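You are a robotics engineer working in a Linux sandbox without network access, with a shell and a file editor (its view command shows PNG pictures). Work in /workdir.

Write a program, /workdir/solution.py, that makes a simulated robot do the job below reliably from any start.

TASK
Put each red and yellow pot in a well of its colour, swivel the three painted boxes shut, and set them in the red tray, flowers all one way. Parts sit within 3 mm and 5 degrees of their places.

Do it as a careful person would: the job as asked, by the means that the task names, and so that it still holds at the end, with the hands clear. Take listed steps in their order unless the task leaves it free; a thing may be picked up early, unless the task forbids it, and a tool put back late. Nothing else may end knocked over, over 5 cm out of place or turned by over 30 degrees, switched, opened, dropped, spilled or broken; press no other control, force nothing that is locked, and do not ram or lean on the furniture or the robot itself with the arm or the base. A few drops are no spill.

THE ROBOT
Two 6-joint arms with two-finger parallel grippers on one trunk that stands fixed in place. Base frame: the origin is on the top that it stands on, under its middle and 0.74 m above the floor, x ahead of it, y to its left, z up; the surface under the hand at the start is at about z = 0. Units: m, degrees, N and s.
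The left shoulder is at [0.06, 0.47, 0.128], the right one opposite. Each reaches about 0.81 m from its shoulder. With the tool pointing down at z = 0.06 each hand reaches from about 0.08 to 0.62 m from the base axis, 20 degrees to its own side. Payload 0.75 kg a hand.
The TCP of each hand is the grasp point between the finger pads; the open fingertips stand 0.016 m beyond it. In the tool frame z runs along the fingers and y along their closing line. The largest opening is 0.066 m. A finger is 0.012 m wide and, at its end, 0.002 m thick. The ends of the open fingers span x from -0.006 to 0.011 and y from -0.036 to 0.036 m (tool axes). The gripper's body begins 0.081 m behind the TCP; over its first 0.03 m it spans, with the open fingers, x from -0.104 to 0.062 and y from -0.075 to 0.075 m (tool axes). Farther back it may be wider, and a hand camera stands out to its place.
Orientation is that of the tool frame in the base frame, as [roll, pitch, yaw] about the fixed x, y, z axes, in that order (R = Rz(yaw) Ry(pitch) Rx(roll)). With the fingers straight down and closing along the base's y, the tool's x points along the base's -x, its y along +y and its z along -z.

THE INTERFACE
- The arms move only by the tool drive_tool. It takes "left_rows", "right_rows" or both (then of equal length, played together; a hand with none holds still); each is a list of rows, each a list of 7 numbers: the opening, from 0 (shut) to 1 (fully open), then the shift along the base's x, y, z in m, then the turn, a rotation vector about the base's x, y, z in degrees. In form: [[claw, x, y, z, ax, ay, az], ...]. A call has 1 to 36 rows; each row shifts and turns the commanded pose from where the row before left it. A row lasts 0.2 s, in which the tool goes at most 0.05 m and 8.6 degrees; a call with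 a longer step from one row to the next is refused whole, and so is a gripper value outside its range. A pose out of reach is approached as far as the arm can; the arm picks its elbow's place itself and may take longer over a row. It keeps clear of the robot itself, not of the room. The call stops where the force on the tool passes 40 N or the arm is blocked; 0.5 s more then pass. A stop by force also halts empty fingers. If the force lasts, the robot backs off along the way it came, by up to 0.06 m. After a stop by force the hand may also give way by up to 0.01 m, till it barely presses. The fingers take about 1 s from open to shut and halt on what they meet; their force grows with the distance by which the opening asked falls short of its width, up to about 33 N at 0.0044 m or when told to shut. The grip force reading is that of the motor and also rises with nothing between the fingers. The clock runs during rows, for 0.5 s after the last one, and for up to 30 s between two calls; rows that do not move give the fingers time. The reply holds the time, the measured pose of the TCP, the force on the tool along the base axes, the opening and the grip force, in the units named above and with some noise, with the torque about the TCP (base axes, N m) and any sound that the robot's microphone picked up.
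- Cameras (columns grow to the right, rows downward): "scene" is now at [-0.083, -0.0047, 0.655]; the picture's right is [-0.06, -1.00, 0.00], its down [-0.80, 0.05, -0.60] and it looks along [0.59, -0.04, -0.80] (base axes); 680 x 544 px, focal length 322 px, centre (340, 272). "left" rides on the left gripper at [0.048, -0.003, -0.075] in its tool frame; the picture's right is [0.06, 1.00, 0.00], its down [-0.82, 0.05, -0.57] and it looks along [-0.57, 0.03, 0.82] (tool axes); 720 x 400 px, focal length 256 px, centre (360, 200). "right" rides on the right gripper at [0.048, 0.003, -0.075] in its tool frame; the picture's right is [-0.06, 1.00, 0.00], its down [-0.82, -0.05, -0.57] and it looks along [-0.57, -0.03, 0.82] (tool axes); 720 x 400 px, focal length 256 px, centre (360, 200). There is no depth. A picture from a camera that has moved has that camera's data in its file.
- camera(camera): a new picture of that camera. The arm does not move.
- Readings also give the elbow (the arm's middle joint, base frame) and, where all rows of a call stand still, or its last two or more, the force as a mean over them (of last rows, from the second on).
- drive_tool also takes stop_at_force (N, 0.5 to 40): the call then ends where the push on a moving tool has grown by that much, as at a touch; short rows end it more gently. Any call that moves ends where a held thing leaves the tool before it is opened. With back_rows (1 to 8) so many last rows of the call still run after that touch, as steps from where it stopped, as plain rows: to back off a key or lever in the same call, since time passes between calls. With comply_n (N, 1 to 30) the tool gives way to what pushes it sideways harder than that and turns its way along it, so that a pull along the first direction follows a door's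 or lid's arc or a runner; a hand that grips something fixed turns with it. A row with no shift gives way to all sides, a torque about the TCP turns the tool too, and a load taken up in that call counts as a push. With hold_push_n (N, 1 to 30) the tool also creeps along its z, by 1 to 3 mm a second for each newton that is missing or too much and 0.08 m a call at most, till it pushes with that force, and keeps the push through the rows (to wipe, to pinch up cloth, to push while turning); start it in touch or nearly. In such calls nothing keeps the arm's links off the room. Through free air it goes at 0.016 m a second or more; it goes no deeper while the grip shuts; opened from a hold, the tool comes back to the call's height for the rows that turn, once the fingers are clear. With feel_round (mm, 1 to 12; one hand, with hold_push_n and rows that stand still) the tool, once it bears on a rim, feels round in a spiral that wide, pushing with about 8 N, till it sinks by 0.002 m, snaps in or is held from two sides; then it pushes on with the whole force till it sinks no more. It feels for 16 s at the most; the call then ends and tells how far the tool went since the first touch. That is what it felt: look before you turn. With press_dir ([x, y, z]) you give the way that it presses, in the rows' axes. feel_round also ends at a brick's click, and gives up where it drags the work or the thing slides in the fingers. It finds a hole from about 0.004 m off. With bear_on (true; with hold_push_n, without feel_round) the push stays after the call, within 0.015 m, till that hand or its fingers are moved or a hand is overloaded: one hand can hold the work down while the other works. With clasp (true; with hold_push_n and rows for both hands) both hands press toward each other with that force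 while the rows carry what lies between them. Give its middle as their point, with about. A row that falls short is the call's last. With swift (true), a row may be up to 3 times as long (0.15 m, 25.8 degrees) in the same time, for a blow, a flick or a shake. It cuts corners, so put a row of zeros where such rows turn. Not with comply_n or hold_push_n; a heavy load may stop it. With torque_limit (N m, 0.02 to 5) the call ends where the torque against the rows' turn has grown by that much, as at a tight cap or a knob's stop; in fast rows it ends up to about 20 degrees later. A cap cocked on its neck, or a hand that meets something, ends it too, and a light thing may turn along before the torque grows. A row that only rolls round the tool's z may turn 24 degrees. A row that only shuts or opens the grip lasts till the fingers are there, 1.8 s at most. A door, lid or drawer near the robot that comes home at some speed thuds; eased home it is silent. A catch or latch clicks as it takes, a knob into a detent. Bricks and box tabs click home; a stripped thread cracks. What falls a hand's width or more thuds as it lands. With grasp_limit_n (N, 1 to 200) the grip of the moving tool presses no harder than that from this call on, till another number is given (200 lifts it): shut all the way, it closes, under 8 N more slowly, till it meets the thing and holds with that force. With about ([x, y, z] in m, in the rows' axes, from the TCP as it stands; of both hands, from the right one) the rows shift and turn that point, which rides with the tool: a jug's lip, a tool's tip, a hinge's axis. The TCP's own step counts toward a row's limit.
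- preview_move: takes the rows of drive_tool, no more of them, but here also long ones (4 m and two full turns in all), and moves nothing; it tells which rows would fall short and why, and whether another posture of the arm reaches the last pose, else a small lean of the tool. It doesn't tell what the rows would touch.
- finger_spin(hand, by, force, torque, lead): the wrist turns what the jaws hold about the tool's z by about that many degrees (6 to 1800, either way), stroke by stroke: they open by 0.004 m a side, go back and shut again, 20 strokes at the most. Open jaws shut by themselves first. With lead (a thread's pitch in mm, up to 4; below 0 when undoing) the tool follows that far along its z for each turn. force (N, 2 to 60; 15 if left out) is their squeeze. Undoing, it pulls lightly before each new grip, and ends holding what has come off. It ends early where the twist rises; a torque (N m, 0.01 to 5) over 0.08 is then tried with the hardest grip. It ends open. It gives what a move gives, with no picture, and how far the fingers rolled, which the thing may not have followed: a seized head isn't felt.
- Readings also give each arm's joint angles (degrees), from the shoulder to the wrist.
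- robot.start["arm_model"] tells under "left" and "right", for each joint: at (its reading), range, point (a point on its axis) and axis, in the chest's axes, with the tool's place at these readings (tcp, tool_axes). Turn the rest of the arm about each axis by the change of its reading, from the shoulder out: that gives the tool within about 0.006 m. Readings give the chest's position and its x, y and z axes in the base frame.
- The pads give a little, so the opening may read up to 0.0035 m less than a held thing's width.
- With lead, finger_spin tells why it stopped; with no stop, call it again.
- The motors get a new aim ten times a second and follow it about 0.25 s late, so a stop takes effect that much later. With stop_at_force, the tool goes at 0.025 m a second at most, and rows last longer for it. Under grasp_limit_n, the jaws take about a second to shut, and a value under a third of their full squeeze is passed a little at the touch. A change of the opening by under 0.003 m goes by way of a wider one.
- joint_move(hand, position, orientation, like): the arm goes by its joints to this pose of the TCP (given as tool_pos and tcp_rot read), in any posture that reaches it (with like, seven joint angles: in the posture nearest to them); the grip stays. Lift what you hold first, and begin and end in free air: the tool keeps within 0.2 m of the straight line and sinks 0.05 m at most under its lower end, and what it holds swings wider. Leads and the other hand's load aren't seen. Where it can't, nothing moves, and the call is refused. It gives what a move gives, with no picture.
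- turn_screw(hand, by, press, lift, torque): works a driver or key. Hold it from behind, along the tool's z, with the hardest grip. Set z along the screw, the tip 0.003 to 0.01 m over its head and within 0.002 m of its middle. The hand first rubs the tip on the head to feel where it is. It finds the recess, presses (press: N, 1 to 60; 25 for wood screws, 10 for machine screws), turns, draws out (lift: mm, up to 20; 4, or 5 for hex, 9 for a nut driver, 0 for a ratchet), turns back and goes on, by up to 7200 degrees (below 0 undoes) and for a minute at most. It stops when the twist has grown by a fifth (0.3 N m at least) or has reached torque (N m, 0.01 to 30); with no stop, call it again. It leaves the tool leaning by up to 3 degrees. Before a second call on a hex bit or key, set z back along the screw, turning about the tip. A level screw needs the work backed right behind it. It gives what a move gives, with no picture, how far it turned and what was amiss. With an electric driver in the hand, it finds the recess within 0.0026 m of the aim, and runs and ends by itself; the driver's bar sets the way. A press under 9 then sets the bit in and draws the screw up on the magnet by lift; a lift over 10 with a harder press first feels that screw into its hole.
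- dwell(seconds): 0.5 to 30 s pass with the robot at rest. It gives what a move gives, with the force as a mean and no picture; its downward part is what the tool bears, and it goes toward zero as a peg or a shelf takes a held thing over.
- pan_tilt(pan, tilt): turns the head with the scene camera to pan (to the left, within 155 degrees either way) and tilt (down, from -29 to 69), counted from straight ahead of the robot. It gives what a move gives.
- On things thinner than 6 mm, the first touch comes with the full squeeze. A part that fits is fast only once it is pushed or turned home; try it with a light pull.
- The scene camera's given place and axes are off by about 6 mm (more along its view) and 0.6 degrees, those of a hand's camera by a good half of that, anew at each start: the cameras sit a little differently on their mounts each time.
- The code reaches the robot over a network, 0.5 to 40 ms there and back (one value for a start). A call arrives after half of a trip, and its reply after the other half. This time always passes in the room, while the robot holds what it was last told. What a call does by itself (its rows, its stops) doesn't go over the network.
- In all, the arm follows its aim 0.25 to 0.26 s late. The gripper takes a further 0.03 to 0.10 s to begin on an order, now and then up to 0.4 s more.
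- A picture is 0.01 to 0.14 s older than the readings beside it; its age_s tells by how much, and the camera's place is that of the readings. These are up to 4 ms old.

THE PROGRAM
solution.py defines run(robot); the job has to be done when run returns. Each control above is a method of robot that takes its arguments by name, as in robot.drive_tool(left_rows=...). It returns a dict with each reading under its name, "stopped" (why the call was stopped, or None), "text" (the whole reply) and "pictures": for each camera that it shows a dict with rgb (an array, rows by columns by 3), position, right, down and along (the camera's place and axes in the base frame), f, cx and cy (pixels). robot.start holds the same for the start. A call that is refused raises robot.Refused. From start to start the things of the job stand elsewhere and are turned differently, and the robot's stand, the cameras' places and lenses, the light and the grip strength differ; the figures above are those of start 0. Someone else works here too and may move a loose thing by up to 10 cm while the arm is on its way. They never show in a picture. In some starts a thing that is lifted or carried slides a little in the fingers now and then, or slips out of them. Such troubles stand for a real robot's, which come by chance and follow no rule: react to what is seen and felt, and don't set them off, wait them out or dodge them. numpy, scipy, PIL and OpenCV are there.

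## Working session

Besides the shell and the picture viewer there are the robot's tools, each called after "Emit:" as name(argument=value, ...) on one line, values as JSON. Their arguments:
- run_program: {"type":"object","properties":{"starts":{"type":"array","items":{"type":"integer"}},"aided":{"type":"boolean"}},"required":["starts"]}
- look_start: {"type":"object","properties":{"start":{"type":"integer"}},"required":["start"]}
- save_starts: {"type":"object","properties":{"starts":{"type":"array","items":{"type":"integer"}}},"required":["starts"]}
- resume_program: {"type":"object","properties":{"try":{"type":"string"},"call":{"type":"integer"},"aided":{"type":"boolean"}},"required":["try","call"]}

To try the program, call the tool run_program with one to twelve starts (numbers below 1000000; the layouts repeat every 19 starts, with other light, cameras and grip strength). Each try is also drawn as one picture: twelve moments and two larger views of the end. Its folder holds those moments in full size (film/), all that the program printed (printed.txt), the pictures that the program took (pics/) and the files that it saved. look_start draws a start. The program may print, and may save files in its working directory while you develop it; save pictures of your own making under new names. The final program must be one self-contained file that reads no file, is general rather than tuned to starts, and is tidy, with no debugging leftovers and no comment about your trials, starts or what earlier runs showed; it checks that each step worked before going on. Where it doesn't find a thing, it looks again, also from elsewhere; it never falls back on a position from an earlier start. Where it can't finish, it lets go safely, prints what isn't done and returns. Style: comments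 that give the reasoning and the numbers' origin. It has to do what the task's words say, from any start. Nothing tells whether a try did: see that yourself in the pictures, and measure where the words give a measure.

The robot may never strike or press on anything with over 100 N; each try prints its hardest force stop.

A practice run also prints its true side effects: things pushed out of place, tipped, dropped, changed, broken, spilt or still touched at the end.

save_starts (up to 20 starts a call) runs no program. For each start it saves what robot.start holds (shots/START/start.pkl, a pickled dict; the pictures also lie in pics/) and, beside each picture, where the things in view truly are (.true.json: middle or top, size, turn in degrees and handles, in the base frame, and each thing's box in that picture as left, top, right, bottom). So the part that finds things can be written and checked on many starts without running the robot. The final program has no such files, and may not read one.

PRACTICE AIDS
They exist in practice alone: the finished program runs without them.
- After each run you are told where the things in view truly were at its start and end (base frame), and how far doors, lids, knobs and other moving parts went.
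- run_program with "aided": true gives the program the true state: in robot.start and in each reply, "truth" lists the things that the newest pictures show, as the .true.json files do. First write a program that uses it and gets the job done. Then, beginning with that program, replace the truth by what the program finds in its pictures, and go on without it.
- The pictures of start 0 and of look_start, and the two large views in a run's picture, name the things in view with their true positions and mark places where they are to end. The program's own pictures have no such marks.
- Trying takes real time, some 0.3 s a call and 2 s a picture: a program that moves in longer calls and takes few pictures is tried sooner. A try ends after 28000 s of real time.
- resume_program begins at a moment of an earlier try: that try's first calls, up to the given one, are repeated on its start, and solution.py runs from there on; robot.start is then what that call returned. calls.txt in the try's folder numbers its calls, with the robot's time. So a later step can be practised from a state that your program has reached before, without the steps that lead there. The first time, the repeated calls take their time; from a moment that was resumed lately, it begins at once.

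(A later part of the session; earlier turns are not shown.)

```bash
cd /workdir/dev; cat work.py
```

```text
# ---- The steps ----

CARRY = POCKET_FLOOR + LID_TOP + 0.013      # a load travels just high enough to clear any part of the job


class Hands:
    """The single steps, each guided and checked by the hand's camera."""

    def __init__(self, robot):
        self.robot, self.table = robot, Table()
        self.arms = [Arm(robot, "left"), Arm(robot, "right")]
        self.planner = Planner(self.table, self.arms)
        self.origin = None      # where the thing in hand was taken from
        self.bound_for = None   # the arm that travelled last, and its goal

    def travel(self, arm, goal):
        """Up, round and down to a pose, with 16 mm of room beside the hand and 12 mm below it.
        A load goes no higher than it must, so that it cannot fall far."""
        self.bound_for = arm, goal
        start, points, blocks = arm.pose(), arm.points(), self.table.blocks()
        levels, best = np.arange(0.0, 0.26, 0.007), None
        # If the straight way is barred, the hand draws in toward its shoulder, swings out round the head's pole,
        # or stands plumb on the way.
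        plumb = [(tip, attitude(heading(R))) for tip, R in (start, goal)]
        bows = np.array([(0.0, 0.0), (0.0, -0.06), (0.0, -0.12), (0.2 * arm.sign, 0.0), (0.45 * arm.sign, 0.0)])
        for stops, bow in itertools.product(([start, goal], [start, *plumb, goal]), bows):
            way = [start]
            for a, b in zip(stops, stops[1:]):
                way += arm.line(a, b, 0.025 if arm.load else 0.045, bow * (a[0] is not b[0]))
            tips, turns = np.array([p for p, _ in way]), np.array([R for _, R in way])
            outside = points @ turns.transpose(0, 2, 1)
            floor = (0.013 if arm.load else CARRY) - outside[..., 2].min(1)
            if not arm.load:
                floor = np.maximum(floor, tips[:, 2])
            tries = tips[:, None] * [1, 1, 0] + (floor[:, None] + levels)[..., None] * UP
            room = np.minimum(self.table.room(tries[:, :, None] + outside[:, None] + 0.004 * UP, blocks).min(2), 0.016)
            room[arm.stretch(tries, turns[:, None]) > STRETCH - 0.003] = -1.0
            need = floor + levels[(room - 0.02 * levels).argmax(1)]
            need[[0, -1]] = np.maximum(need[[0, -1]], tips[[0, -1], 2])
            # Each height is reached a row early and kept a row longer, by steps of 20 mm at most.
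            apart = np.abs(np.arange(len(way))[:, None] - np.arange(len(way)))
            tips[:, 2] = (need - 0.02 * np.maximum(apart - (1 if arm.load else 0), 0)).max(1)
            least = room.max(1).min()
            if arm.angles(zip(tips, turns)) is not None:
                merit = least - 0.03 * tips[:, 2].mean() - np.abs(bow) @ [0.005, 0.02]
                if best is None or merit > best[0]:
                    best = merit, least, list(zip(tips, turns))
                if least >= 0.016 and tips[:, 2].max() < max(start[0][2], goal[0][2]) + 0.08:
                    break
        if best is None or best[1] < min(0.0, room[0].max()):       # out of a tight place, no tighter will do
            raise Trouble("there is no free way for the %s hand" % arm.side)
        way = best[2]
        log("travel", arm.side, goal[0] * 1000, "yaw %.0f room %.3f" % (np.degrees(heading(goal[1])), best[1]), "z", np.array([p[2] for p, _ in way[::2]]) * 1000)  # DEV
        up = arm.line(start, way[0], 0.015) if way[0][0][2] > start[0][2] + 0.001 else []
        down = arm.line(way[-1], goal, 0.02) if way[-1][0][2] > goal[0][2] + 0.001 else []
        arm.drive(up + way[1:] + down)

    def park(self, arm):
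        """Above the arm's own base, where it hides nothing from the scene camera."""
        if not arm.parked:
            arm.claw = FULL_OPENING
            goal = np.r_[arm.chain.shoulder[:2] + [0.2, 0.0], 0.25], attitude(0.0)
            try:
                self.travel(arm, goal)
            except Trouble:
                tip, R = arm.pose()
                arm.drive(arm.line((tip, R), (arm.chain.shoulder * 0.15 + tip * 0.85 + 0.1 * UP, R), 0.015))
                arm.go(goal, 0.03)
            arm.parked = True

    def choose(self, arm, view, known, guesses, level=None, again=False):
        """The thing as the hand's camera shows it, near one of the guesses. known is the table's record of it,
        by which the boxes round it are blanked out."""
        labels, first = view.label.copy(), guesses[0]
        for box in self.table.boxes:
            if box is not known:
                in_tray = box.pocket is not None and known is self.table.tray
                (box.following(known, first) if in_tray else box).hide_in(view, 5)
        seen = arm.measure(view, guesses, not first.on_tray if level is None else level, again)
        view.label = labels
        if seen is None:
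            raise Trouble("the %s is not where it was" % known.name)
        return seen

    def sight(self, arm, thing, known, view=None):
        """Another look at a thing that this hand has just seen. A few edges will do, since a load may hide the rest."""
        view = view or arm.see()
        guesses = [thing] + [guess for _, guess in likely(view, thing, 0.008, 0.06, 1)]
        return self.choose(arm, view, known, guesses, again=True)

    def first_sight(self, arm, known, view=None):
        """Searches as far round as the errors of both cameras can put the thing: 28 mm once the arm is calibrated.
        The plan's room holds only if the thing still stands about where the survey put it."""
        view = view or arm.see()
        if known is self.table.tray:
            known.taken = [box.pocket for box in self.table.boxes if box.pocket is not None]
        rated = likely(view, known, 0.028 if arm.calibrated else 0.052, 0.2, 4)
        guesses = [guess.facing(view) for rating, guess in rated if rating > rated[0][0] - 0.1] + [known]
        seen = self.choose(arm, view, known, guesses + self.table.guises(guesses[0]))
        log("offset", (seen.at - known.at) * 1000, np.round(np.degrees(wrap(seen.yaw - known.yaw))))  # DEV
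        if not known.round and abs(np.sin(seen.yaw - known.yaw)) > 0.2:
            raise Trouble("the %s has been turned" % known.name)
        return arm.register(view, seen, known)

    def take(self, move):
        """Look at the thing from above, come down round it with two more looks, grip it and check the grip."""
        arm, known, grip = move.arm, move.thing, move.grip
        arm.claw = grip.opening
        # Which way a lying pot's mouth points shows only to a camera that looks along the table.
        self.travel(arm, raised(grip.pose(known, 0.3 if known.round and known.quarters == 1 else None), HOVER))
        if known.round:
            self.table.spotted = [pot for pot in self.table.spotted if pot.apart(known) > 0.025]
        seen = self.first_sight(arm, known)
        if not known.round:
            self.note_lid(known, seen)
        elif seen.quarters != known.quarters or (seen.quarters == 1 and np.cos(seen.yaw - known.yaw) < 0.8):
            self.table.note(known, seen)
            raise Trouble("the %s does not stand as expected" % known.name)
        elif seen.quarters != 1:
            seen.yaw, seen.turn = known.yaw, seen.turn @ rz(known.yaw - seen.yaw)
        top = max(block[4] for block in seen.blocks()) - seen.at[2]
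        for rise in (top + 0.0125 - grip.point[2], 0.0):        # first with the fingertips 9 mm above it
            arm.go(raised(grip.pose(seen), rise), 0.015)
            seen = self.sight(arm, seen, known)
            arm.trim(raised(grip.pose(seen), rise), 0.0015 if rise else 0.002)
        tip, R = arm.pose()
        miss = R.T @ (grip.pose(seen)[0] - tip)
        if np.abs(miss).max() > 0.0045:
            raise Trouble("the %s hand did not get round the %s" % (arm.side, known.name))
        arm.jaws(0.0)
        # The jaws centre the thing, and square a box to themselves.
        turned, at = R.T @ seen.turn, R.T @ (seen.at - tip)
        if not known.round:
            square = np.cross(turned[:, 1] * np.sign(turned[1, 1]), [0.0, 1.0, 0.0])
            turned = turn(square) @ turned
            at = R.T @ (seen.at + seen.turn @ grip.point - tip) - turned @ grip.point
        at[1] = -(turned @ grip.point)[1]
        arm.load, arm.hold = known.moved(seen.at, seen.yaw, seen.lid), (turned, at)
        arm.load.pocket, arm.load.on_tray, self.origin = None, False, seen
        log("gripped", known.name, arm.opening, miss * 1000, at * 1000)  # DEV
        if not arm.holding():
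            arm.load = None
            raise Trouble("the %s hand has no proper hold of the %s" % (arm.side, known.name))
        (self.table.pots if known.round else self.table.boxes).remove(known)
        if known.round:
            self.table.note(known, None)
        else:
            self.table.unseen.append(known)
            known.seated = False

    def note_lid(self, known, seen):
        """A plan made for a shut box is void if the close look shows its lid ajar or its flower at the other end."""
        if known.shut and seen.lid > 1.5 * SHUT:
            known.shut = False
            raise Trouble("a lid has come ajar")
        if np.cos(seen.yaw - known.yaw) < 0:
            raise Trouble("a box stands the other way round")

    @staticmethod
    def pose_for(arm, target):
        """The hand's pose that brings its load to stand like the target. A pot needs only to be about upright."""
        R = rz(target.yaw) @ arm.hold[0].T
        if target.round:
            lean = np.arctan2(R[:2, 2] @ rz(heading(R))[:2, 0], -R[2, 2])
            R = attitude(heading(R), lean)
            return target.at + target.middle - R @ (arm.hold[1] + arm.hold[0] @ arm.load.middle), R
        return target.at - R @ arm.hold[1], R

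    def let_go(self, arm):
        """Open just wide enough, and rise clear of the thing."""
        load, arm.load = arm.load, None
        arm.jaws(load.width + 0.007)
        arm.go(raised(arm.pose(), 0.03), 0.01, free=False)

    def lower(self, arm, target, press=0.001):
        """Straight down with the wrist as it is; returns how far above the target the load has stopped."""
        tip = self.pose_for(arm, target)[0]
        arm.go((tip - press * UP, arm.pose()[1]), 0.006, free=False)
        log("lowered", (arm.pose()[0] - tip) * 1000)  # DEV
        return arm.pose()[0][2] - tip[2]

    def set_down(self, arm, target):
        """Put the load on the table, if the hand's camera shows the place to be still free."""
        self.travel(arm, raised(self.pose_for(arm, target), 0.025))
        view = arm.see()
        middle = target.skin().mean(0)
        around = view.labels(view.project(target.world((middle + 1.15 * (target.skin() - middle)) * [1, 1, 0])))
        if among(around, (WOOD, WHITE, RED, YELLOW)).mean() > 0.3:
            raise Trouble("the place for the %s is no longer free" % target.name)
        arm.go(raised(self.pose_for(arm, target), 0.008), 0.015)
        if self.lower(arm, target) > 0.006:
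            raise Trouble("the %s came down on something" % target.name)
        self.record(arm, target)
        self.let_go(arm)

    def record(self, arm, place):
        """Enter the load in the table where it is about to be left, so that the hand keeps clear of it."""
        left = arm.load.moved(place.at, place.yaw)
        left.confirmed = False
        if left.round:
            self.table.pots.append(left)
        else:
            self.table.unseen = [box for box in self.table.unseen if box.filled is not left.filled]
            self.table.boxes.append(left)
        return left

    def approach(self, move, rise, back=0.0):
        """Bring the load high over its place in the anchor, and as much of the way back toward the camera's side
        as there is room for. Returns the anchor as seen from there."""
        arm = move.arm
        tip, R = raised(self.pose_for(arm, move.target), rise)
        for share in (1.0, 0.5, 0.0):
            goal = tip - share * back * rz(heading(R))[:, 0], R
            room = self.table.room(goal[0] + arm.points() @ R.T, self.table.blocks()).min()
            if room > 0.01 and arm.solve(goal) is not None:
                break
        self.travel(arm, goal)
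        return self.first_sight(arm, move.anchor)

    def line_up(self, move, anchor, hover, tolerance):
        """Bring the load to hover(its place) and correct that by one more look. Returns the anchor and the place."""
        move.arm.go(hover(move.target.following(move.anchor, anchor)), 0.012)
        anchor = self.sight(move.arm, anchor, move.anchor)
        target = move.target.following(move.anchor, anchor)
        move.arm.trim(hover(target), tolerance)
        return anchor, target

    def carry_aside(self, move):
        self.take(move)
        self.set_down(move.arm, move.target)

    def turn_up(self, move):
        """Give a pot a quarter turn toward upright: the hand takes it leaning one way and lets go leaning the other."""
        arm, target = move.arm, move.target
        self.take(move)
        R = attitude(target.yaw + move.grip.yaw, move.grip.release)
        tip = target.at + target.middle - R @ (arm.hold[1] + arm.hold[0] @ arm.load.middle)
        self.travel(arm, (tip + 0.015 * UP, R))
        arm.go((tip + 0.001 * UP, R), 0.006, free=False)
        arm.see()  # DEV
        self.table.pots.append(target)
        self.table.mishaps.append(target.at)
        self.let_go(arm)
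        arm.see()  # DEV

    def fill(self, move):
        """Put a pot in its well, which leaves it 2.3 mm all round but has no room for the fingers to open:
        they stop 2 mm above the box, and the pot slides down the rest."""
        arm, known = move.arm, move.anchor
        self.take(move)
        known.checked = False
        box = self.approach(move, 0.035)
        box, target = self.line_up(move, box, lambda place: raised(self.pose_for(arm, place), 0.01), 0.001)
        if self.lower(arm, target) > 0.006:
            raise Trouble("the %s did not enter its well" % target.name)
        if arm.pose()[0][2] < box.at[2] + BOX_TOP + 0.0005:
            arm.go(raised(arm.pose(), 0.003))
        arm.load = None
        arm.jaws(target.width + 0.006)
        if arm.opening < target.width + 0.004:      # the tips brace in the well and would lift the box
            arm.jaws(target.width - 0.008)
        arm.go(raised(arm.pose(), 0.02), 0.01)
        arm.claw = FULL_OPENING
        arm.go(raised(arm.pose(), 0.02))
        view = arm.see()
        box = self.sight(arm, box, known, view)
        known.filled[target.colour] = known.checked = self.holds_pot(arm, view, box, target.colour)
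        if not known.checked:
            raise Trouble("the %s is not seen to stand in its well" % target.name)

    @staticmethod
    def holds_pot(arm, view, box, colour):
        """Whether a pot's mouth shows in the well, level and at the height of a pot on the well's floor."""
        place = box.well(colour, WELL_FLOOR)
        pot = arm.measure(view, [Pot(place, colour, in_well=True)], level=False)
        if pot: log("in well", (pot.at + pot.turn[:, 2] * POT_H - place - POT_H * UP) * 1000, np.degrees(np.arccos(pot.turn[2, 2])))  # DEV
        if pot is None:
            return False
        # A pot that has caught on the well's edge leans by over 14 degrees, or its mouth is over 6 mm too high.
        return pot.turn[2, 2] > 0.97 and np.abs(pot.at + (pot.turn[:, 2] - UP) * POT_H - place).max() < 0.006

    def look_into(self, known, arm, pose):
        """Find out what the wells hold."""
        arm.claw = FULL_OPENING
        self.travel(arm, pose)
        view = arm.see()
        seen = self.first_sight(arm, known, view)
        for colour in WELL_X:
            known.filled[colour] = self.holds_pot(arm, view, seen, colour)
        known.checked = True

    def hunt(self, spot, arm, pose):
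        """Look for missing pots round a spot. The nearest box, if it shows, sets the picture right."""
        table = self.table
        arm.claw = FULL_OPENING
        self.travel(arm, pose)
        view = arm.see()
        nearest = min(table.boxes, key=lambda box: gap_to(box.blocks(), spot))
        try:
            seen = self.first_sight(arm, nearest, view)
        except Trouble:
            seen = nearest
        for thing in table.things():
            (seen if thing is nearest else thing).hide_in(view, 3 if thing is nearest else 8)
        near = table.allowed & (np.linalg.norm(CELLS - spot, axis=2) < 0.12)
        table.searched |= near & swept(view)
        for colour in (colour for colour in WELL_X if table.missing(colour) > 0):
            for blob in find_pots(view, near, colour)[:2]:
                pot = arm.measure(view, [blob] + table.guises(blob), level=True)
                log("  blob", blob.at * 1000, "%.2f %.2f" % (blob.rating, blob.share), pot)  # DEV
                if pot:
                    table.spotted.append(Pot(pot.at * [1, 1, 0] + nearest.at - seen.at, colour))
                    break

    def shut(self, known, arm, yaw, lean):
        """Push the lid round with the closed fingers, look, and push again until it is shut."""
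        def look_from_above():
            arm.claw = FULL_OPENING
            self.travel(arm, (known.at + 0.085 * UP - 0.008 * rz(yaw)[:, 0], attitude(yaw, lean)))
            return arm.see()

        view = look_from_above()
        seen = self.first_sight(arm, known, view)
        for colour in WELL_X if known.lid > 1.9 else (): log("  wells", self.holds_pot(arm, view, seen, colour))  # DEV
        for _ in range(5):
            known.at[:2], known.yaw, known.lid = seen.at[:2], seen.yaw, seen.lid
            if seen.lid < SHUT:
                known.shut = True
                return
            choice = self.planner.push(arm, known)
            if choice is None:
                raise Trouble("the lid has no room to turn")
            yaw, lean = choice[2:]
            self.travel(arm, raised(push_path(seen, yaw, lean)[0], 0.04))
            seen = self.sight(arm, seen, known)
            path = push_path(seen, yaw, lean)
            arm.jaws(0.0)
            arm.go(path[0], 0.012)
            if np.linalg.norm(arm.pose()[0] - path[0][0]) > 0.007:
                raise Trouble("the fingers did not get down beside the lid")
            back = path[-1][0] + 0.008 * rz(seen.yaw)[:, 1], path[-1][1]
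            away = arm.line(path[-1], back, 0.008) + arm.line(back, raised(back, 0.03), 0.015)
            arm.drive(path[1:] + [path[-1]] * 2 + away, free=False)
            known.lid = 0.0
            view = look_from_above()
            # Box and lid have both turned by unknown amounts; an open lid is credited with its larger area.
            rated = [(rating + 0.1 * min(lid, 1.2), guess) for lid in np.radians([0, 8, 18, 35, 55, 80, 105, 130])
                     for rating, guess in likely(view, seen.moved(seen.at, seen.yaw - 0.2, lid), 0.032, 0.36, 3)]
            guesses = [guess.facing(view) for _, guess in sorted(rated, key=lambda pair: -pair[0])[:8]]
            seen = self.choose(arm, view, known, guesses)
        raise Trouble("the lid does not stay shut")

    def seat(self, move):
        """Set a box in its pocket. That leaves it 1.3 mm all round, little more than the joints stray. So it dips in
        gently first; if it meets the rim, it is lifted and lined up anew, as sliding it would drag the tray along."""
        arm, depth = move.arm, TRAY_TOP - POCKET_FLOOR
        self.take(move)
        for box in self.table.boxes:
            box.confirmed = False

        def hover(aside, place):
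            """From here a dip of 4 mm brings the box to the rim, so far aside from the middle."""
            tip, R = self.pose_for(arm, place.moved(place.world(aside)))
            return tip + depth * UP - 0.004 * arm.slope(), R

        # The picture ends about under the camera, and 50 mm farther ahead for each radian of lean.
        # The hand stands back until the tray's near end is 12 mm inside it.
        ahead = move.grip.point[0] * np.cos(move.grip.yaw) + 0.05 * move.grip.lean
        tray = self.approach(move, CARRY, max(0.026 + ahead, 0.0))
        # After two misses the camera's error is to blame, and the aim is shifted in turn.
        for aside in 0.001 * np.array([[0, 0, 0], [0, 0, 0], [1, 0, 0], [-1, 0, 0], [0, 1, 0], [0, -1, 0]]):
            tray, target = self.line_up(move, tray, functools.partial(hover, aside), 0.0005)
            rim = self.pose_for(arm, target)[0][2] + depth
            arm.dip(rim - 0.006)
            log("dipped", (arm.pose()[0] - self.pose_for(arm, target)[0]) @ rz(target.yaw) * 1000)  # DEV
            if arm.pose()[0][2] < rim - 0.001:
                self.lower(arm, target, 0.002)
            # With one end on the rim, the box pivots between the pads and lets the hand sink; a picture shows that.
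            arm.see()
            tip, R = arm.pose()
            corners = tip + (rectangle(BOX_HALF, 0.0) @ arm.hold[0].T + arm.hold[1]) @ R.T
            log("corners", (corners[:, 2] - POCKET_FLOOR) * 1000)  # DEV
            if corners[:, 2].max() < TRAY_TOP - 0.004:
                break
            log("ON RIM")  # DEV
            arm.go(raised(self.pose_for(arm, target), depth + 0.014), 0.008, free=False)
        else:
            raise Trouble("the box does not enter its pocket")
        self.table.relate(self.record(arm, move.target))
        self.let_go(arm)

    def look_over(self, arm, pose):
        """Measure the tray and the lids in it in one picture. A seated box lies level and in the middle of
        its pocket; one that rests on the rim is 12 mm higher along some side. Glare widens a lid by a pixel
        or so, which makes it seem up to 5 mm nearer; the limit lies midway between the two."""
        arm.claw = FULL_OPENING
        self.travel(arm, pose)
        view = arm.see()
        tray, top = self.first_sight(arm, self.table.tray, view), rectangle(BOX_HALF, LID_TOP)
        boxes = [box for box in self.table.boxes if box.pocket is not None]
        for box in boxes:
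            box.confirmed, box.seated = True, False
            expected = box.following(self.table.tray, tray)
            expected.lid, expected.yaw_spread = 0.0, 0.012      # the pocket allows 1.5 degrees either way
            seen = self.choose(arm, view, box, [expected], level=False)
            miss = (top @ seen.turn.T + seen.at - tray.at) @ tray.turn - tray.local(expected.world(top))
            log("seat check", miss[:, 2] * 1000, miss.mean(0) * 1000, "share %.2f lid %.1f" % (seen.share, np.degrees(seen.lid)))  # DEV
            box.shut = seen.lid < 1.5 * SHUT
            lift = (miss[:, 2] + np.roll(miss[:, 2], 1)).max() / 2
            box.seated = box.shut and lift < 0.0085 and np.linalg.norm(miss.mean(0)[:2]) < 0.005
        if not all(box.seated for box in boxes):
            raise Trouble("a box is not seen to lie shut and flat in its pocket")

    def put_back(self, arm):
        """After trouble: set the load down where it came from, or else on the nearest free place."""
        for attempt in range(4):
            if not arm.load:
                return
            places = [] if self.origin.on_tray else [self.origin.moved(self.origin.at * [1, 1, 0])]
            places += [place for _, place in self.planner.free_places(arm.load, [arm], self.origin.at)]
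            places = [place for place in places if arm.solve(raised(self.pose_for(arm, place), CARRY)) is not None]
            try:
                self.set_down(arm, places[min(3 * attempt, len(places) - 1)])
            except (Trouble, IndexError) as trouble:
                print("while setting down:", trouble)
        if arm.load:
            self.lower(arm, arm.load.moved(arm.pose()[0] * [1, 1, 0]))
            self.let_go(arm)
```

```bash
cd /workdir/runs; ls -d 027*; cat ../dev/s.sh; cat ../dev/l.sh; ../dev/s.sh 027* | head -150
```

```text
027_start2000
027_start2001
027_start2002
027_start2003
027_start2004
027_start2005
027_start2006
027_start2007
027_start2008
027_start2009
027_start2010
027_start2011
#!/bin/bash
# one line per run: steps and troubles
for d in "$@"; do echo "== $d: $(grep -E 'STEP|TROUBLE|ON RIM|LOOK ELSE|SABOTAGE' /workdir/runs/$d/log.txt | sed -E 's/^ *([0-9]+) STEP ([a-z_]+) (left|right)? ?.*/\2/; s/^ *([0-9]+) (TROUBLE|LOOK ELSEWHERE) (.*)/[t\1 \3]/; s/^ *([0-9]+) ON RIM.*/RIM\1/; s/^ *([0-9]+) SABOTAGE.*/DROP\1/' | cut -c1-70 | tr '\n' ' ')"; done
#!/bin/bash
# l.sh RUN t0 t1 [drive]: the log between two times
awk -v a=$2 -v b=$3 '$1>=a && $1<=b' /workdir/runs/$1/log.txt | ( [ -n "$4" ] && cat || grep -v "  drive" ) | sed -E 's/ +/ /g; s/ z \[.*//' | cut -c1-${W:-200}
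== 027_start2000: calibrate calibrate fill fill [t76 the yellow pot is not where it was ] fill fill fill fill carry_aside fill shut shut carry_aside shut seat look_over seat look_over carry_aside seat look_over 
== 027_start2001: calibrate calibrate fill fill fill fill fill carry_aside fill shut shut carry_aside shut seat look_over seat look_over seat look_over 
== 027_start2002: calibrate calibrate fill fill fill fill fill fill shut shut shut seat look_over seat look_over seat look_over 
== 027_start2003: calibrate calibrate hunt carry_aside fill fill fill fill fill fill shut shut shut seat RIM389 look_over seat look_over carry_aside seat RIM526 RIM540 RIM552 RIM566 RIM578 RIM590 [t592 the box does not enter its pocket ] look_over seat RIM669 look_over 
== 027_start2004: calibrate calibrate [t30 the box has been turned ] calibrate hunt carry_aside fill fill fill fill fill fill shut shut shut seat RIM417 look_over seat look_over seat RIM526 RIM539 look_over 
== 027_start2005: calibrate calibrate fill [t42 the red pot is not where it was ] fill fill fill fill fill fill shut carry_aside shut carry_aside shut [t336 the left arm was stopped: out of reach ] shut seat look_over seat look_over seat RIM508 look_over 
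== 027_start2006: calibrate calibrate fill fill fill fill fill carry_aside fill shut shut carry_aside shut seat look_over seat look_over seat look_over 
== 027_start2007: calibrate calibrate fill fill fill fill fill fill shut shut carry_aside shut seat look_over seat look_over seat RIM648 look_over 
== 027_start2008: calibrate calibrate fill fill [t75 the yellow pot is not where it was ] fill fill fill fill carry_aside fill shut shut carry_aside shut seat look_over seat look_over seat RIM499 look_over 
== 027_start2009: calibrate calibrate fill fill fill fill [t144 the yellow pot is not where it was ] fill fill carry_aside fill shut shut shut seat look_over seat look_over carry_aside seat look_over 
== 027_start2010: calibrate calibrate fill fill fill fill fill fill shut shut carry_aside shut seat look_over seat look_over seat look_over 
== 027_start2011: calibrate calibrate fill fill fill fill fill fill shut carry_aside shut carry_aside shut seat look_over seat look_over seat look_over 
```

```bash
cd /workdir/dev; cat job.py; cat top.py
```

```text
# ---- The job ----

HEAD_POSES = [dict(pan=pan, tilt=tilt) for pan, tilt in ((0, 55), (12, 60), (-12, 60), (0, 48))]
PATIENCE = 30           # rounds in a row without progress; a search, a hand-over and a retry take half as many
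HUNTS = 8               # close looks for a missing pot, before the pots in sight get their turn


class Job(Hands):
    """Surveys the table, does the next step, and so on: pots first, then the lids, then the tray."""

    def __init__(self, robot):
        super().__init__(robot)
        self.hunts, self.looks = 0, 0       # close looks and turns of the head that were in vain
        self.uncovered = []                 # where boxes were put that have been lifted off their hiding places

    def draw_back(self):
        for arm in self.arms:
            self.put_back(arm)
            if arm.setbacks >= 4:       # with no progress between them, a wrong fit may have spoilt its calibration
                arm.forget()
            self.park(arm)
        self.origin = None

    def survey(self):
        picture = self.robot.camera(camera="scene")["pictures"]["scene"]
        view = View(picture)
        self.table.survey(view)
        dev_survey(view, self.table, picture)  # DEV

    def calibrate(self, arm):
        """Looks at the nearest box or the tray, with the wrist turned different ways, teach the arm's errors."""
        thing = min(self.table.boxes + [self.table.tray], key=lambda thing: abs(arm.polar(thing.at)[1] - 0.35))
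        bearing, radius = arm.polar(thing.at)
        tip = thing.at + 0.075 * UP - max(radius - 0.53, 0.0) * rz(bearing)[:, 0]
        arm.claw = FULL_OPENING
        for twist in (-0.8, 0.8):
            pose = tip, attitude(bearing + twist)
            if self.planner.merits(arm, [pose], FULL_OPENING, self.table.blocks())[0] > 0:
                self.travel(arm, pose)
                self.first_sight(arm, thing)
        arm.calibrated = True
        log("error", np.degrees(arm.error[:6]), arm.error[6:9] * 1000, np.degrees(arm.error[9:]))  # DEV

    def hunt_step(self):
        """A hidden pot could be knocked over, so it is sought before anything is moved."""
        table = self.table
        if all(table.missing(colour) <= 0 for colour in WELL_X):
            self.hunts = 0
            return None
        while self.hunts < HUNTS:
            spot = table.hiding_place()
            if spot is None:
                break
            table.searched |= np.linalg.norm(CELLS - spot, axis=2) < 0.02
            look = self.planner.look_at(spot)
            if look:
                self.hunts += 1
                return self.hunt, spot, *look
        return None

    def uncover_step(self):
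        """An open lid can hide a whole pot from every side. So each box is carried off once, the one first
        round which the cameras have seen least."""
        table = self.table
        if all(table.missing(colour) <= 0 for colour in WELL_X):
            return None
        unseen = CELLS[table.unswept & ~table.searched]
        for box in sorted(table.boxes, key=lambda box: -(gap_to(box.blocks()[1:], unseen) < 0.02).sum()):
            move = box.clear_of(self.uncovered, 0.04) and self.planner.aside(box, vacate=True)
            if move:
                self.uncovered.append(move.target)
                return self.carry_aside, move
        return None

    def pot_step(self):
        """Right a toppled pot, make room, or fill the well that is easiest to fill."""
        table, planner = self.table, self.planner
        pots = [pot for pot in table.pots if table.wanted(pot.colour)]
        for pot in (pot for pot in pots if pot.quarters):
            move = best_of(planner.turn_up(arm, pot) for arm in self.arms)
            if move:
                return self.turn_up, move
            move = planner.aside(pot)
            if move:
                return self.carry_aside, move
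        pots = [pot for pot in pots if not pot.quarters]
        grips = {(arm, pot): planner.grips(arm, pot) for arm in self.arms for pot in pots}
        empty = {colour: [box for box in table.boxes if not box.filled[colour]] for colour in WELL_X}

        def fills(arm, pot, grips):
            return best_of(planner.into_well(arm, pot, grips, box) for box in empty[pot.colour])

        # A box that leaves the fingers no room beside a pot is moved first, while it is still empty.
        for pot in pots:
            if max((merit for arm in self.arms for merit, _ in grips[arm, pot]), default=-1) < 0.1:
                box = min(table.boxes, key=lambda box: gap_to(box.blocks(), pot.at))
                move = gap_to(box.blocks(), pot.at) < 0.045 and planner.aside(box)
                if move:
                    return self.carry_aside, move
        moves = []
        for (arm, pot), options in grips.items():
            move = fills(arm, pot, options)
            if move:
                # A pot that only this arm reaches goes first; that spares handing it over later.
                move.merit += 0.5 * (not all(grips[other, pot] for other in self.arms))
                moves.append(move)
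        if moves:
            return self.fill, best_of(moves)
        # No arm can both take a pot and reach an empty well: hand the pot over, or else bring a box nearer.
        for pot in sorted(pots, key=lambda pot: abs(pot.at[1])):
            move = planner.aside(pot, lambda arm, place: fills(
                arm, pot, [(1.0, POT_GRIPS[0])] if place is None else planner.grips(arm, place)))
            if move:
                return self.carry_aside, move
        for box in (box for boxes in empty.values() for box in boxes):
            move = pots and planner.aside(box)
            if move and move.target.apart(box) > 0.02:
                return self.carry_aside, move
        return None

    def lid_step(self):
        """Shut the lid with the most room, or carry a box to where its lid has room."""
        boxes = [box for box in self.table.boxes if not box.shut]
        pushes = [(push, box) for box in boxes for push in (self.planner.push(arm, box) for arm in self.arms) if push]
        if pushes:
            push, box = max(pushes, key=lambda pair: pair[0][0])
            return self.shut, box, *push[1:]
        for box in boxes:
            move = self.planner.aside(box, lambda arm, place: place is None or self.planner.push(arm, place))
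            if move:
                return self.carry_aside, move
        return None

    def tray_step(self):
        """Check the tray after each box, seat the next one, or hand it over to the arm that can."""
        planner = self.planner
        unconfirmed = any(box.pocket is not None and not box.confirmed for box in self.table.boxes)
        look = unconfirmed and planner.look_down(self.table.tray, 0.13)     # from there the whole tray is in view
        if look:
            return self.look_over, *look
        boxes = [box for box in self.table.boxes if not box.seated]
        boxes = [box for box in boxes if box.on_tray] or boxes      # one that lies on the tray is in the others' way
        move = best_of(planner.into_pocket(arm, box, planner.grips(arm, box)) for box in boxes for arm in self.arms)

        def seats(least, arm, place):
            there = place and planner.into_pocket(arm, place, planner.grips(arm, place))
            return place is None or (there and there.merit > least)

        # A move at the end of an arm's reach is the last resort. The new place has to promise clearly more
        # than is asked of it afterwards, or the box would be carried to and fro.
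        for least in (0.3, -np.inf):
            if move and move.merit > least:
                return self.seat, move
            for box in boxes:
                aside = planner.aside(box, functools.partial(seats, least + 0.4))
                if aside:
                    return self.carry_aside, aside
        return None

    def undone(self):
        """What is left of the job, as (count, words)."""
        table = self.table
        boxes = table.boxes + table.unseen
        counts = [(table.wanted(colour), COLOUR_NAME[colour] + " pot(s) not in a well") for colour in WELL_X]
        counts += [(3 - sum(box.shut for box in boxes), "lid(s) not shut"),
                   (3 - sum(box.seated for box in table.boxes), "box(es) not in the tray")]
        return [item for item in counts if item[0]]

    def next_step(self):
        """The step to take now, as (method, its arguments), or None."""
        table = self.table
        if len(table.boxes) < 3 or table.tray is None:
            return None
        for arm in self.arms:
            if not arm.calibrated:
                return self.calibrate, arm
        for box in table.boxes:
            look = not box.checked and self.planner.look_down(box, 0.085)
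            if look:
                return self.look_into, box, *look
        if any(table.wanted(colour) for colour in WELL_X):
            return self.hunt_step() or self.pot_step() or self.uncover_step()
        if not all(box.shut for box in table.boxes):
            return self.lid_step()
        return self.tray_step()

    def search_anew(self):
        self.hunts = 0
        self.table.searched[:] = False

    def look_elsewhere(self):
        """Something is not found, or no way to it: turn the head, and look into the wells and corners again."""
        self.looks += 1
        self.robot.pan_tilt(**HEAD_POSES[self.looks % len(HEAD_POSES)])
        self.search_anew()
        if any(self.table.wanted(colour) for colour in WELL_X):
            for box in self.table.boxes:
                box.checked = False
        log("LOOK ELSEWHERE", self.undone())  # DEV

    def note_setback(self, trouble):
        print("Setback:", trouble)
        log("TROUBLE", trouble, "" if isinstance(trouble, Trouble) else __import__("traceback").format_exc())  # DEV
        if self.bound_for:
            arm = self.bound_for[0]
            arm.setbacks += 1
            self.planner.snags.append(self.bound_for)
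            if self.origin and not arm.load:        # what it had taken may now lie anywhere near
                self.table.mishaps.append(arm.pose()[0] * [1, 1, 0])
                self.search_anew()

    def work(self):
        """Round after round, until nothing is left to do or nothing helps."""
        least, idle = np.inf, 0
        self.robot.pan_tilt(**HEAD_POSES[0])
        while idle < PATIENCE + 3:      # the last rounds serve only to let go and draw back
            idle += 1
            try:
                self.draw_back()
                self.survey()
                left = sum(count for count, _ in self.undone())
                if left < least:
                    least, idle, self.looks = left, 0, 0
                    for arm in self.arms:
                        arm.setbacks = 0
                if idle >= PATIENCE or self.looks >= 2 * len(HEAD_POSES):
                    return
                step = self.next_step()
                if step:
                    dev_step(step)  # DEV
                    step[0](*step[1:])
                elif left:
                    self.look_elsewhere()
                else:
                    return
            except Exception as trouble:    # whatever it was, the next round sets the load down and looks afresh
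                self.note_setback(trouble)


def run(robot):
    dev_start(robot)  # DEV
    job = Job(robot)
    job.work()
    undone = ["%d %s" % item for item in job.undone()]
    print("Not done: " + "; ".join(undone) if undone else "Done.")
"""Fills three swivel-lid boxes with red and yellow pots, shuts them, and sets them in the tray, flowers one way.

The job runs in rounds. Both arms draw back, the scene camera surveys the table, and the planner picks one step:
a pot into a well, a lid shut, a box into a pocket, or something carried aside to make room or to hand it over.
Since every round starts from a new picture, a thing that was moved or dropped is simply found again.

The scene camera is good to a centimetre or two and the joint readings to a few millimetres, while a pocket leaves
1.3 mm. So each step is guided and checked by the hand's own camera: the parts' edges are fitted to its picture,
and the same fits teach the errors of the arm's readings. Units are metres and radians unless a name says otherwise.
"""
import copy
import functools
import itertools

import cv2
import numpy as np
from scipy.linalg import block_diag
from scipy.ndimage import map_coordinates
from scipy.spatial.transform import Rotation
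```

```bash
cd /workdir/dev; ./l.sh 027_start2005 315 345 | head -60; echo ----; ./l.sh 027_start2004 15 36 | head -40; echo; ./l.sh 027_start2000 400 700 | grep -E "STEP|survey|tray|seat check|dipped|corners|lowered" | cut -c1-190 | head -70
```

```text
 315 fit #67 box share 0.98 n 247 [222.9 260.5 -61.1 130.1 0.1 0.1 0.2 0. 0.1 0.1]
 317 gripped box 0.0468 [-0.7 -0.6 0.7] [-14.6 0. 14.7]
 317 travel left [253. 268.9 39.7] yaw -62 room 0.016
 319 fit #68 hold box share 0.99 n 222 [ -0.6 0.2 -0. -0.2 -0.1 -0.1 130.2]
 322 lowered [ 0.3 -0.1 0.3]
 325 travel left [260. 469.9 250. ] yaw -0 room 0.016
 328 SURVEY #69 cpu 55 b(260,255,-63,l131RY|0.97 0.73) b(403,263,70,l0RYS|1.00 0.97) b(473,-293,148,l0RYS|0.98 1.00) t(201,57,57|0.00 0.00)
 328 STEP shut [259.6 255.5] left 1.53 0.52
 328 travel left [259.3 247.5 85. ] yaw 88 room 0.016
 334 fit #70 box share 0.98 n 258 [259.7 256. -62.1 130.2 0.1 0.1 -0. 0.2 0.2 0.1]
 334 offset [ 0.2 0.5 -0.1] 1.0
 334 fit #70 red pot share 0.97 n 35 [270.3 234.5 -0. 0. 0.5 -2.4 -0.2 2.5 2.7 0. ]
 334 in well [-0.3 1.8 -1.1] 2.4245432199096095
 334 wells True
 334 fit #70 yellow pot share 1.00 n 48 [249.1 276.4 0. 0. 0.3 0.3 -0.3 1.7 1. 0. ]
 334 in well [-0.1 0. -0.4] 0.4069198040377705
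 334 wells True
 334 travel left [191.8 383.4 63. ] yaw 88 room 0.016
 336 STOP left t: 336.2 | left_tool_pos: [0.1738, 0.3781, 0.0934] | left_tcp_rot: [174.4, 29.7, -88.8] | left_wrist_force: [2.8, -1.3, -0.7] | left_moment: [-0.06, -0.04, -0.01] | left_opening: 0.066 
 336 TROUBLE the left arm was stopped: out of reach 
 336 travel left [260. 469.9 250. ] yaw -0 room 0.016
 342 SURVEY #71 cpu 57 b(260,255,-63,l131RY|0.97 0.71) b(403,263,70,l0RYS|1.00 0.97) b(473,-293,148,l0RYS|0.97 1.00) t(201,57,57|0.00 0.00)
 342 STEP shut [259.5 255.4] left -3.18 0.52
 342 travel left [267.5 255.1 85. ] yaw 178 room 0.016
----
 15 fit #2 box share 0.91 n 261 [319. 364.1 12.8 130. 1.2 3.3 -2.5 0.2 0.3 0.1]
 15 offset [-0.5 -2.3 0.6] -4.0
 15 travel left [328.3 378.2 75. ] yaw 27 room 0.016
 19 fit #3 box share 0.95 n 236 [329.8 378.1 11. 129.6 -1.1 0.2 -0.9 0.2 0.5 0.1]
 19 offset [2.7 1. 0.6] -5.0
 19 error [-0.1 -0.1 -0.1 -4.8 -1.4 -0. ] [ 0.1 -0. 0. ] [ 0.2 -0.1 -0. ]
 19 travel left [259.9 469.9 250. ] yaw -0 room 0.016
 23 SURVEY #4 cpu 6 b(140,235,148,l130|0.96 0.76) b(328,378,16,l127|0.94 0.64) b(491,-33,78,l127|0.85 0.56) r(65,-125|1.00 0.97) r(278,-149|0.97 0.90) r(366,-116|0.93 0.93) y(237,-69|1.00 0.92) y(210,
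 23 STEP calibrate right
 23 travel right [431.9 -92.6 75. ] yaw -0 room 0.016
 30 fit #5 box share 0.88 n 198 [461.4 -14.9 95. 129.8 -0.1 -0.6 -1.6 0.3 0.2 0.1]
 30 offset [-24. 15.7 -0. ] 17.0
 30 TROUBLE the box has been turned 
 30 travel right [ 259.9 -470.1 250. ] yaw -0 room 0.016
 35 SURVEY #6 cpu 9 b(140,235,148,l130|0.96 0.74) b(328,378,16,l128|0.93 0.61) b(464,-3,96,l130|0.90 0.57) r(65,-125|1.00 1.00) r(278,-150|0.99 0.90) r(366,-116|0.93 0.92) y(237,-69|1.00 0.92) y(210,1
 35 STEP calibrate right
 35 travel right [406.8 -69.4 75. ] yaw 3 room 0.016

 401 fit #77 tray share 0.76 n 254 [247.9 128.2 -68.7 0. -0.3 0.3 0.3 0.5 0.2 0. ]
 403 fit #78 tray share 0.82 n 248 [247.9 129.1 -68.9 0. -0. 0.2 -0. 0.1 0.1 0. ]
 409 dipped [-1.3 -1.2 5.6]
 410 lowered [-1.1 -0.1 -0.1]
 410 corners [0.7 0.3 0.2 0.6]
 417 STEP look_over left 
 422 fit #81 tray share 0.83 n 467 [247.3 129.9 -68.6 0. 0. -0. 0.2 0.3 0.3 0. ]
 422 seat check [1.8 0. 0. 1.8] [-0.5 -1. 0.9] share 0.89 lid 0.3
 426 STEP seat left box (437,116)->(184,105) merit 1.06 grip x-14 z18 yaw 0 lean 0 open 63
 444 fit #86 tray share 0.87 n 200 [250. 128.5 -68.7 0. 0. 0.2 -0.1 0.8 0.3 0. ]
 446 fit #87 tray share 0.87 n 144 [247.1 128.2 -68.8 0. -0.3 -0. 0.2 0.2 0.1 0. ]
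 455 dipped [-0. 0. 8.3]
 456 lowered [-0.1 -0. 1. ]
 456 corners [2.8 0.2 0.5 3. ]
 464 STEP look_over left 
 469 fit #90 tray share 0.79 n 326 [247.5 129. -68.5 0. -0.2 0. 0. 0.4 0.4 0. ]
 469 seat check [ 3.4 -1.6 -1.2 3.8] [-1.7 -1. 1.1] share 1.00 lid 0.2
 469 seat check [1.1 1.6 0.7 0.2] [ 0.1 -0. 0.9] share 0.95 lid 0.1
 473 STEP carry_aside right box (343,-137)->(308,0) merit 1.68 grip x14 z18 yaw 180 lean 0 open 63
 494 lowered [0.4 0.4 0.5]
 502 STEP seat left box (308,2)->(311,154) merit 1.02 grip x-14 z18 yaw 0 lean 0 open 63
 522 fit #100 tray share 0.86 n 163 [249. 128.9 -68.7 0. 0.2 0.4 0.2 0.5 0.3 0. ]
 525 fit #101 tray share 0.76 n 56 [247.6 129.3 -68.7 0. 0.2 0.1 -0. 0.3 0.2 0.1]
 535 dipped [-0.1 -0.7 9.4]
 536 lowered [-0.7 -0.1 1.1]
 536 corners [0.2 1.2 1.3 0.4]
 543 STEP look_over left 
 548 fit #104 tray share 0.75 n 190 [247.7 129.6 -68.5 0. 0.2 -0.2 0.1 0.9 0.6 0. ]
 548 seat check [0.9 0.6 0.7 1. ] [ 0.2 -0.9 0.8] share 0.98 lid 0.3
 548 seat check [1.1 0.3 0.1 0.9] [ 0.3 -0.2 0.6] share 0.96 lid 0.2
 548 seat check [0.8 1.1 2.5 2.2] [-0.9 -0.8 1.7] share 0.96 lid 0.1
```

```bash
cd /workdir/runs/027_start2000; ls; grep -E "SURVEY|STEP|TROUBLE" log.txt | sed -E 's/SURVEY.* (t\([^)]*\)).*/\1/' | cut -c1-120; cat printed.txt | head -20
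```

```text
calls.txt
d
film
film.png
log.txt
pics
printed.txt
solution.py
    9 t(250,121,-74|0.00 0.00)
    9 STEP calibrate left
   25 t(250,121,-74|0.00 0.00)
   25 STEP calibrate right
   40 t(250,121,-74|0.00 0.00)
   40 STEP fill right red pot (383,-263)->(339,-158) merit 2.49 grip x0 z8 yaw 30 lean 0 open 48
   70 t(250,121,-74|0.00 0.00)
   70 STEP fill right yellow pot (501,-363)->(368,-122) merit 2.40 grip x0 z8 yaw 15 lean 0 open 48
   76 TROUBLE the yellow pot is not where it was 
   79 t(250,121,-74|0.00 0.00)
   79 STEP fill right yellow pot (512,-449)->(368,-122) merit 2.02 grip x0 z8 yaw 15 lean 0 open 48
  109 t(250,121,-74|0.00 0.00)
  109 STEP fill left yellow pot (276,-8)->(214,301) merit 1.89 grip x0 z8 yaw 300 lean 0 open 48
  144 t(250,121,-74|0.00 0.00)
  144 STEP fill left yellow pot (265,-125)->(427,91) merit 1.58 grip x0 z8 yaw 285 lean 24 open 48
  178 t(250,121,-74|0.00 0.00)
  178 STEP fill left red pot (113,-187)->(259,310) merit 1.54 grip x0 z8 yaw 270 lean 34 open 48
  225 t(250,121,-74|0.00 0.00)
  225 STEP carry_aside right red pot (243,-260)->(132,-32) merit 1.74 grip x0 z8 yaw 45 lean 0 open 48
  253 t(250,121,-74|0.00 0.00)
  253 STEP fill left red pot (130,-31)->(432,137) merit 1.95 grip x0 z8 yaw 285 lean 0 open 48
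  287 t(250,121,-74|0.00 0.00)
  287 STEP shut [ 353.6 -140.1] right 0.84 0.26
  311 t(250,121,-74|0.00 0.00)
  311 STEP shut [427.3 114.1] left -0.77 0.26
  337 t(247,129,-69|0.00 0.00)
  337 STEP carry_aside left box (236,307)->(292,320) merit 1.87 grip x-14 z18 yaw 0 lean 0 open 63
  361 t(247,129,-69|0.00 0.00)
  361 STEP shut [291.5 320.5] left -0.57 0.0
  385 t(247,129,-69|0.00 0.00)
  385 STEP seat left box (301,308)->(247,129) merit 1.98 grip x-14 z18 yaw 0 lean 0 open 63
  417 t(247,129,-69|0.00 0.00)
  417 STEP look_over left 
  426 t(247,129,-69|0.00 0.00)
  426 STEP seat left box (437,116)->(184,105) merit 1.06 grip x-14 z18 yaw 0 lean 0 open 63
  464 t(248,129,-69|0.00 0.00)
  464 STEP look_over left 
  473 t(248,129,-69|0.00 0.00)
  473 STEP carry_aside right box (343,-137)->(308,0) merit 1.68 grip x14 z18 yaw 180 lean 0 open 63
  502 t(248,129,-69|0.00 0.00)
  502 STEP seat left box (308,2)->(311,154) merit 1.02 grip x-14 z18 yaw 0 lean 0 open 63
  543 t(248,130,-69|0.00 0.00)
  543 STEP look_over left 
  551 t(248,130,-69|0.00 0.00)
Setback: the yellow pot is not where it was
Done.
```

```bash
cd /workdir/dev; ./l.sh 027_start2000 311 338 d | cut -c1-220; ls /workdir/runs/027_start2000/d | sed -n '55,75p'; cat m.py
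```

```text
 311 drive 14 [2.3 1.8 2.1] [-0.5 -0.4 0.7 0. -0.2 -0.3] sag [ 0.1 1. -0.3 -0.1 -1. 0.2]
 311 SURVEY #60 cpu 46 b(427,114,79,l130RY|0.96 0.65) b(236,307,12,l128RY|0.97 0.59) b(343,-137,-145,l0RYS|1.00 0.83) t(250,121,-74|0.00 0.00)
 311 STEP shut [427.3 114.1] left -0.77 0.26
 311 travel left [421.6 119.7 85. ] yaw -44 room 0.016
 318 drive 15 [-4.3 -0. -0.1] [-0.3 0.4 -0.6 -0.1 -0.1 0. ] sag [ 0.1 0.4 0.8 -0.3 -1.3 0.3]
 318 fit #61 box share 0.94 n 289 [426.5 115.4 79.1 130.3 0.3 -0. 0.2 0.2 0.1 0.1]
 318 offset [-0.7 1.2 -0.3] 0.0
 318 fit #61 red pot share 1.00 n 48 [432.5 137.4 0. 0. 1.1 0.4 -0.5 1.9 2.3 0. ]
 318 in well [ 0.5 -0.2 -1.3] 0.6372954808033581
 318 wells True
 318 fit #61 yellow pot share 1.00 n 48 [422.4 93.3 -0. 0. 0.9 -0.2 -0.1 2. 1.9 0. ]
 318 in well [-0.4 1.4 -1. ] 0.2518835481596881
 318 wells True
 318 travel left [404.2 -25.9 62. ] yaw -44 room 0.016
 320 drive 5 [-0.6 0.3 3.6] [-0. 0.5 -0.2 0.1 -0.1 0. ] sag [-0.1 0.7 0.4 -0.3 -1.4 0.3]
 320 fit #62 box share 0.83 n 49 [425.8 115.2 79.9 129.3 -0.4 -0. 0.1 0.9 0.4 1.1]
 324 drive 5 [-0.7 0.3 -1.6] [ 0. 0. -0.3 -0.1 0.3 0. ] sag [-0.2 1.1 0.2 -0.3 -1.5 0.3]
 331 drive 31 [ 1.8 1.8 -4.5] [ 0.3 -0.6 0. 0. 0.2 -0. ] sag [-0.2 1.1 0.1 -0.3 -1.4 0.3]
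 331 travel left [421.3 120.3 85. ] yaw -44 room 0.016
 333 drive 3 [ 0.7 2.2 -1.9] [ 0.3 -0.2 0.1 -0.3 -0.3 0.4] sag [-0.2 1.1 0.1 -0.3 -1.4 0.3]
 333 fit #63 box share 0.94 n 108 [437. 116.9 59.5 0.3 0.3 0. 0.1 0.4 0.4 0.2]
 333 travel left [260. 470. 250.] yaw -0 room 0.016
 337 drive 15 [ 4. 1.9 -0.5] [ 0.4 -0.8 0.4 0.1 0.3 -0.5] sag [-0.1 1. 0.1 -0.4 -1.5 0.5]
 337 SURVEY #64 cpu 49 b(236,307,13,l128RY|0.98 0.62) b(343,-137,-145,l0RYS|1.00 0.85) b(437,116,59,l0RYS|0.90 0.80) t(247,129,-69|0.00 0.00)
 337 STEP carry_aside left box (236,307)->(292,320) merit 1.87 grip x-14 z18 yaw 0 lean 0 open 63
 337 travel left [222.7 304.1 74. ] yaw 13 room 0.016
028.jpg
028.pkl
029.jpg
029.pkl
030.jpg
030.pkl
031.jpg
031.pkl
032.jpg
032.pkl
033.jpg
033.pkl
034.jpg
034.pkl
035.jpg
035.pkl
036.jpg
036.pkl
037.jpg
037.pkl
038.jpg
# mosaic of debug pictures: m.py RUNDIR n n [RUNDIR n ...]
import sys,cv2,numpy as np
ims=[]
for n in sys.argv[1:]:
    if '_' in n: d=n; continue
    im=cv2.imread(f'/workdir/runs/{d}/d/{int(n):03d}.jpg')
    if im.shape[0]!=400:
        im=im[130:530]; im=np.hstack([im,np.zeros((400,40,3),np.uint8)])
    ims.append(im)
if len(ims)%2 and len(ims)>1: ims.append(np.zeros_like(ims[0]))
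cv2.imwrite('/workdir/v/a.png',ims[0] if len(ims)==1 else np.vstack([np.hstack(ims[i:i+2]) for i in range(0,len(ims),2)]))
```

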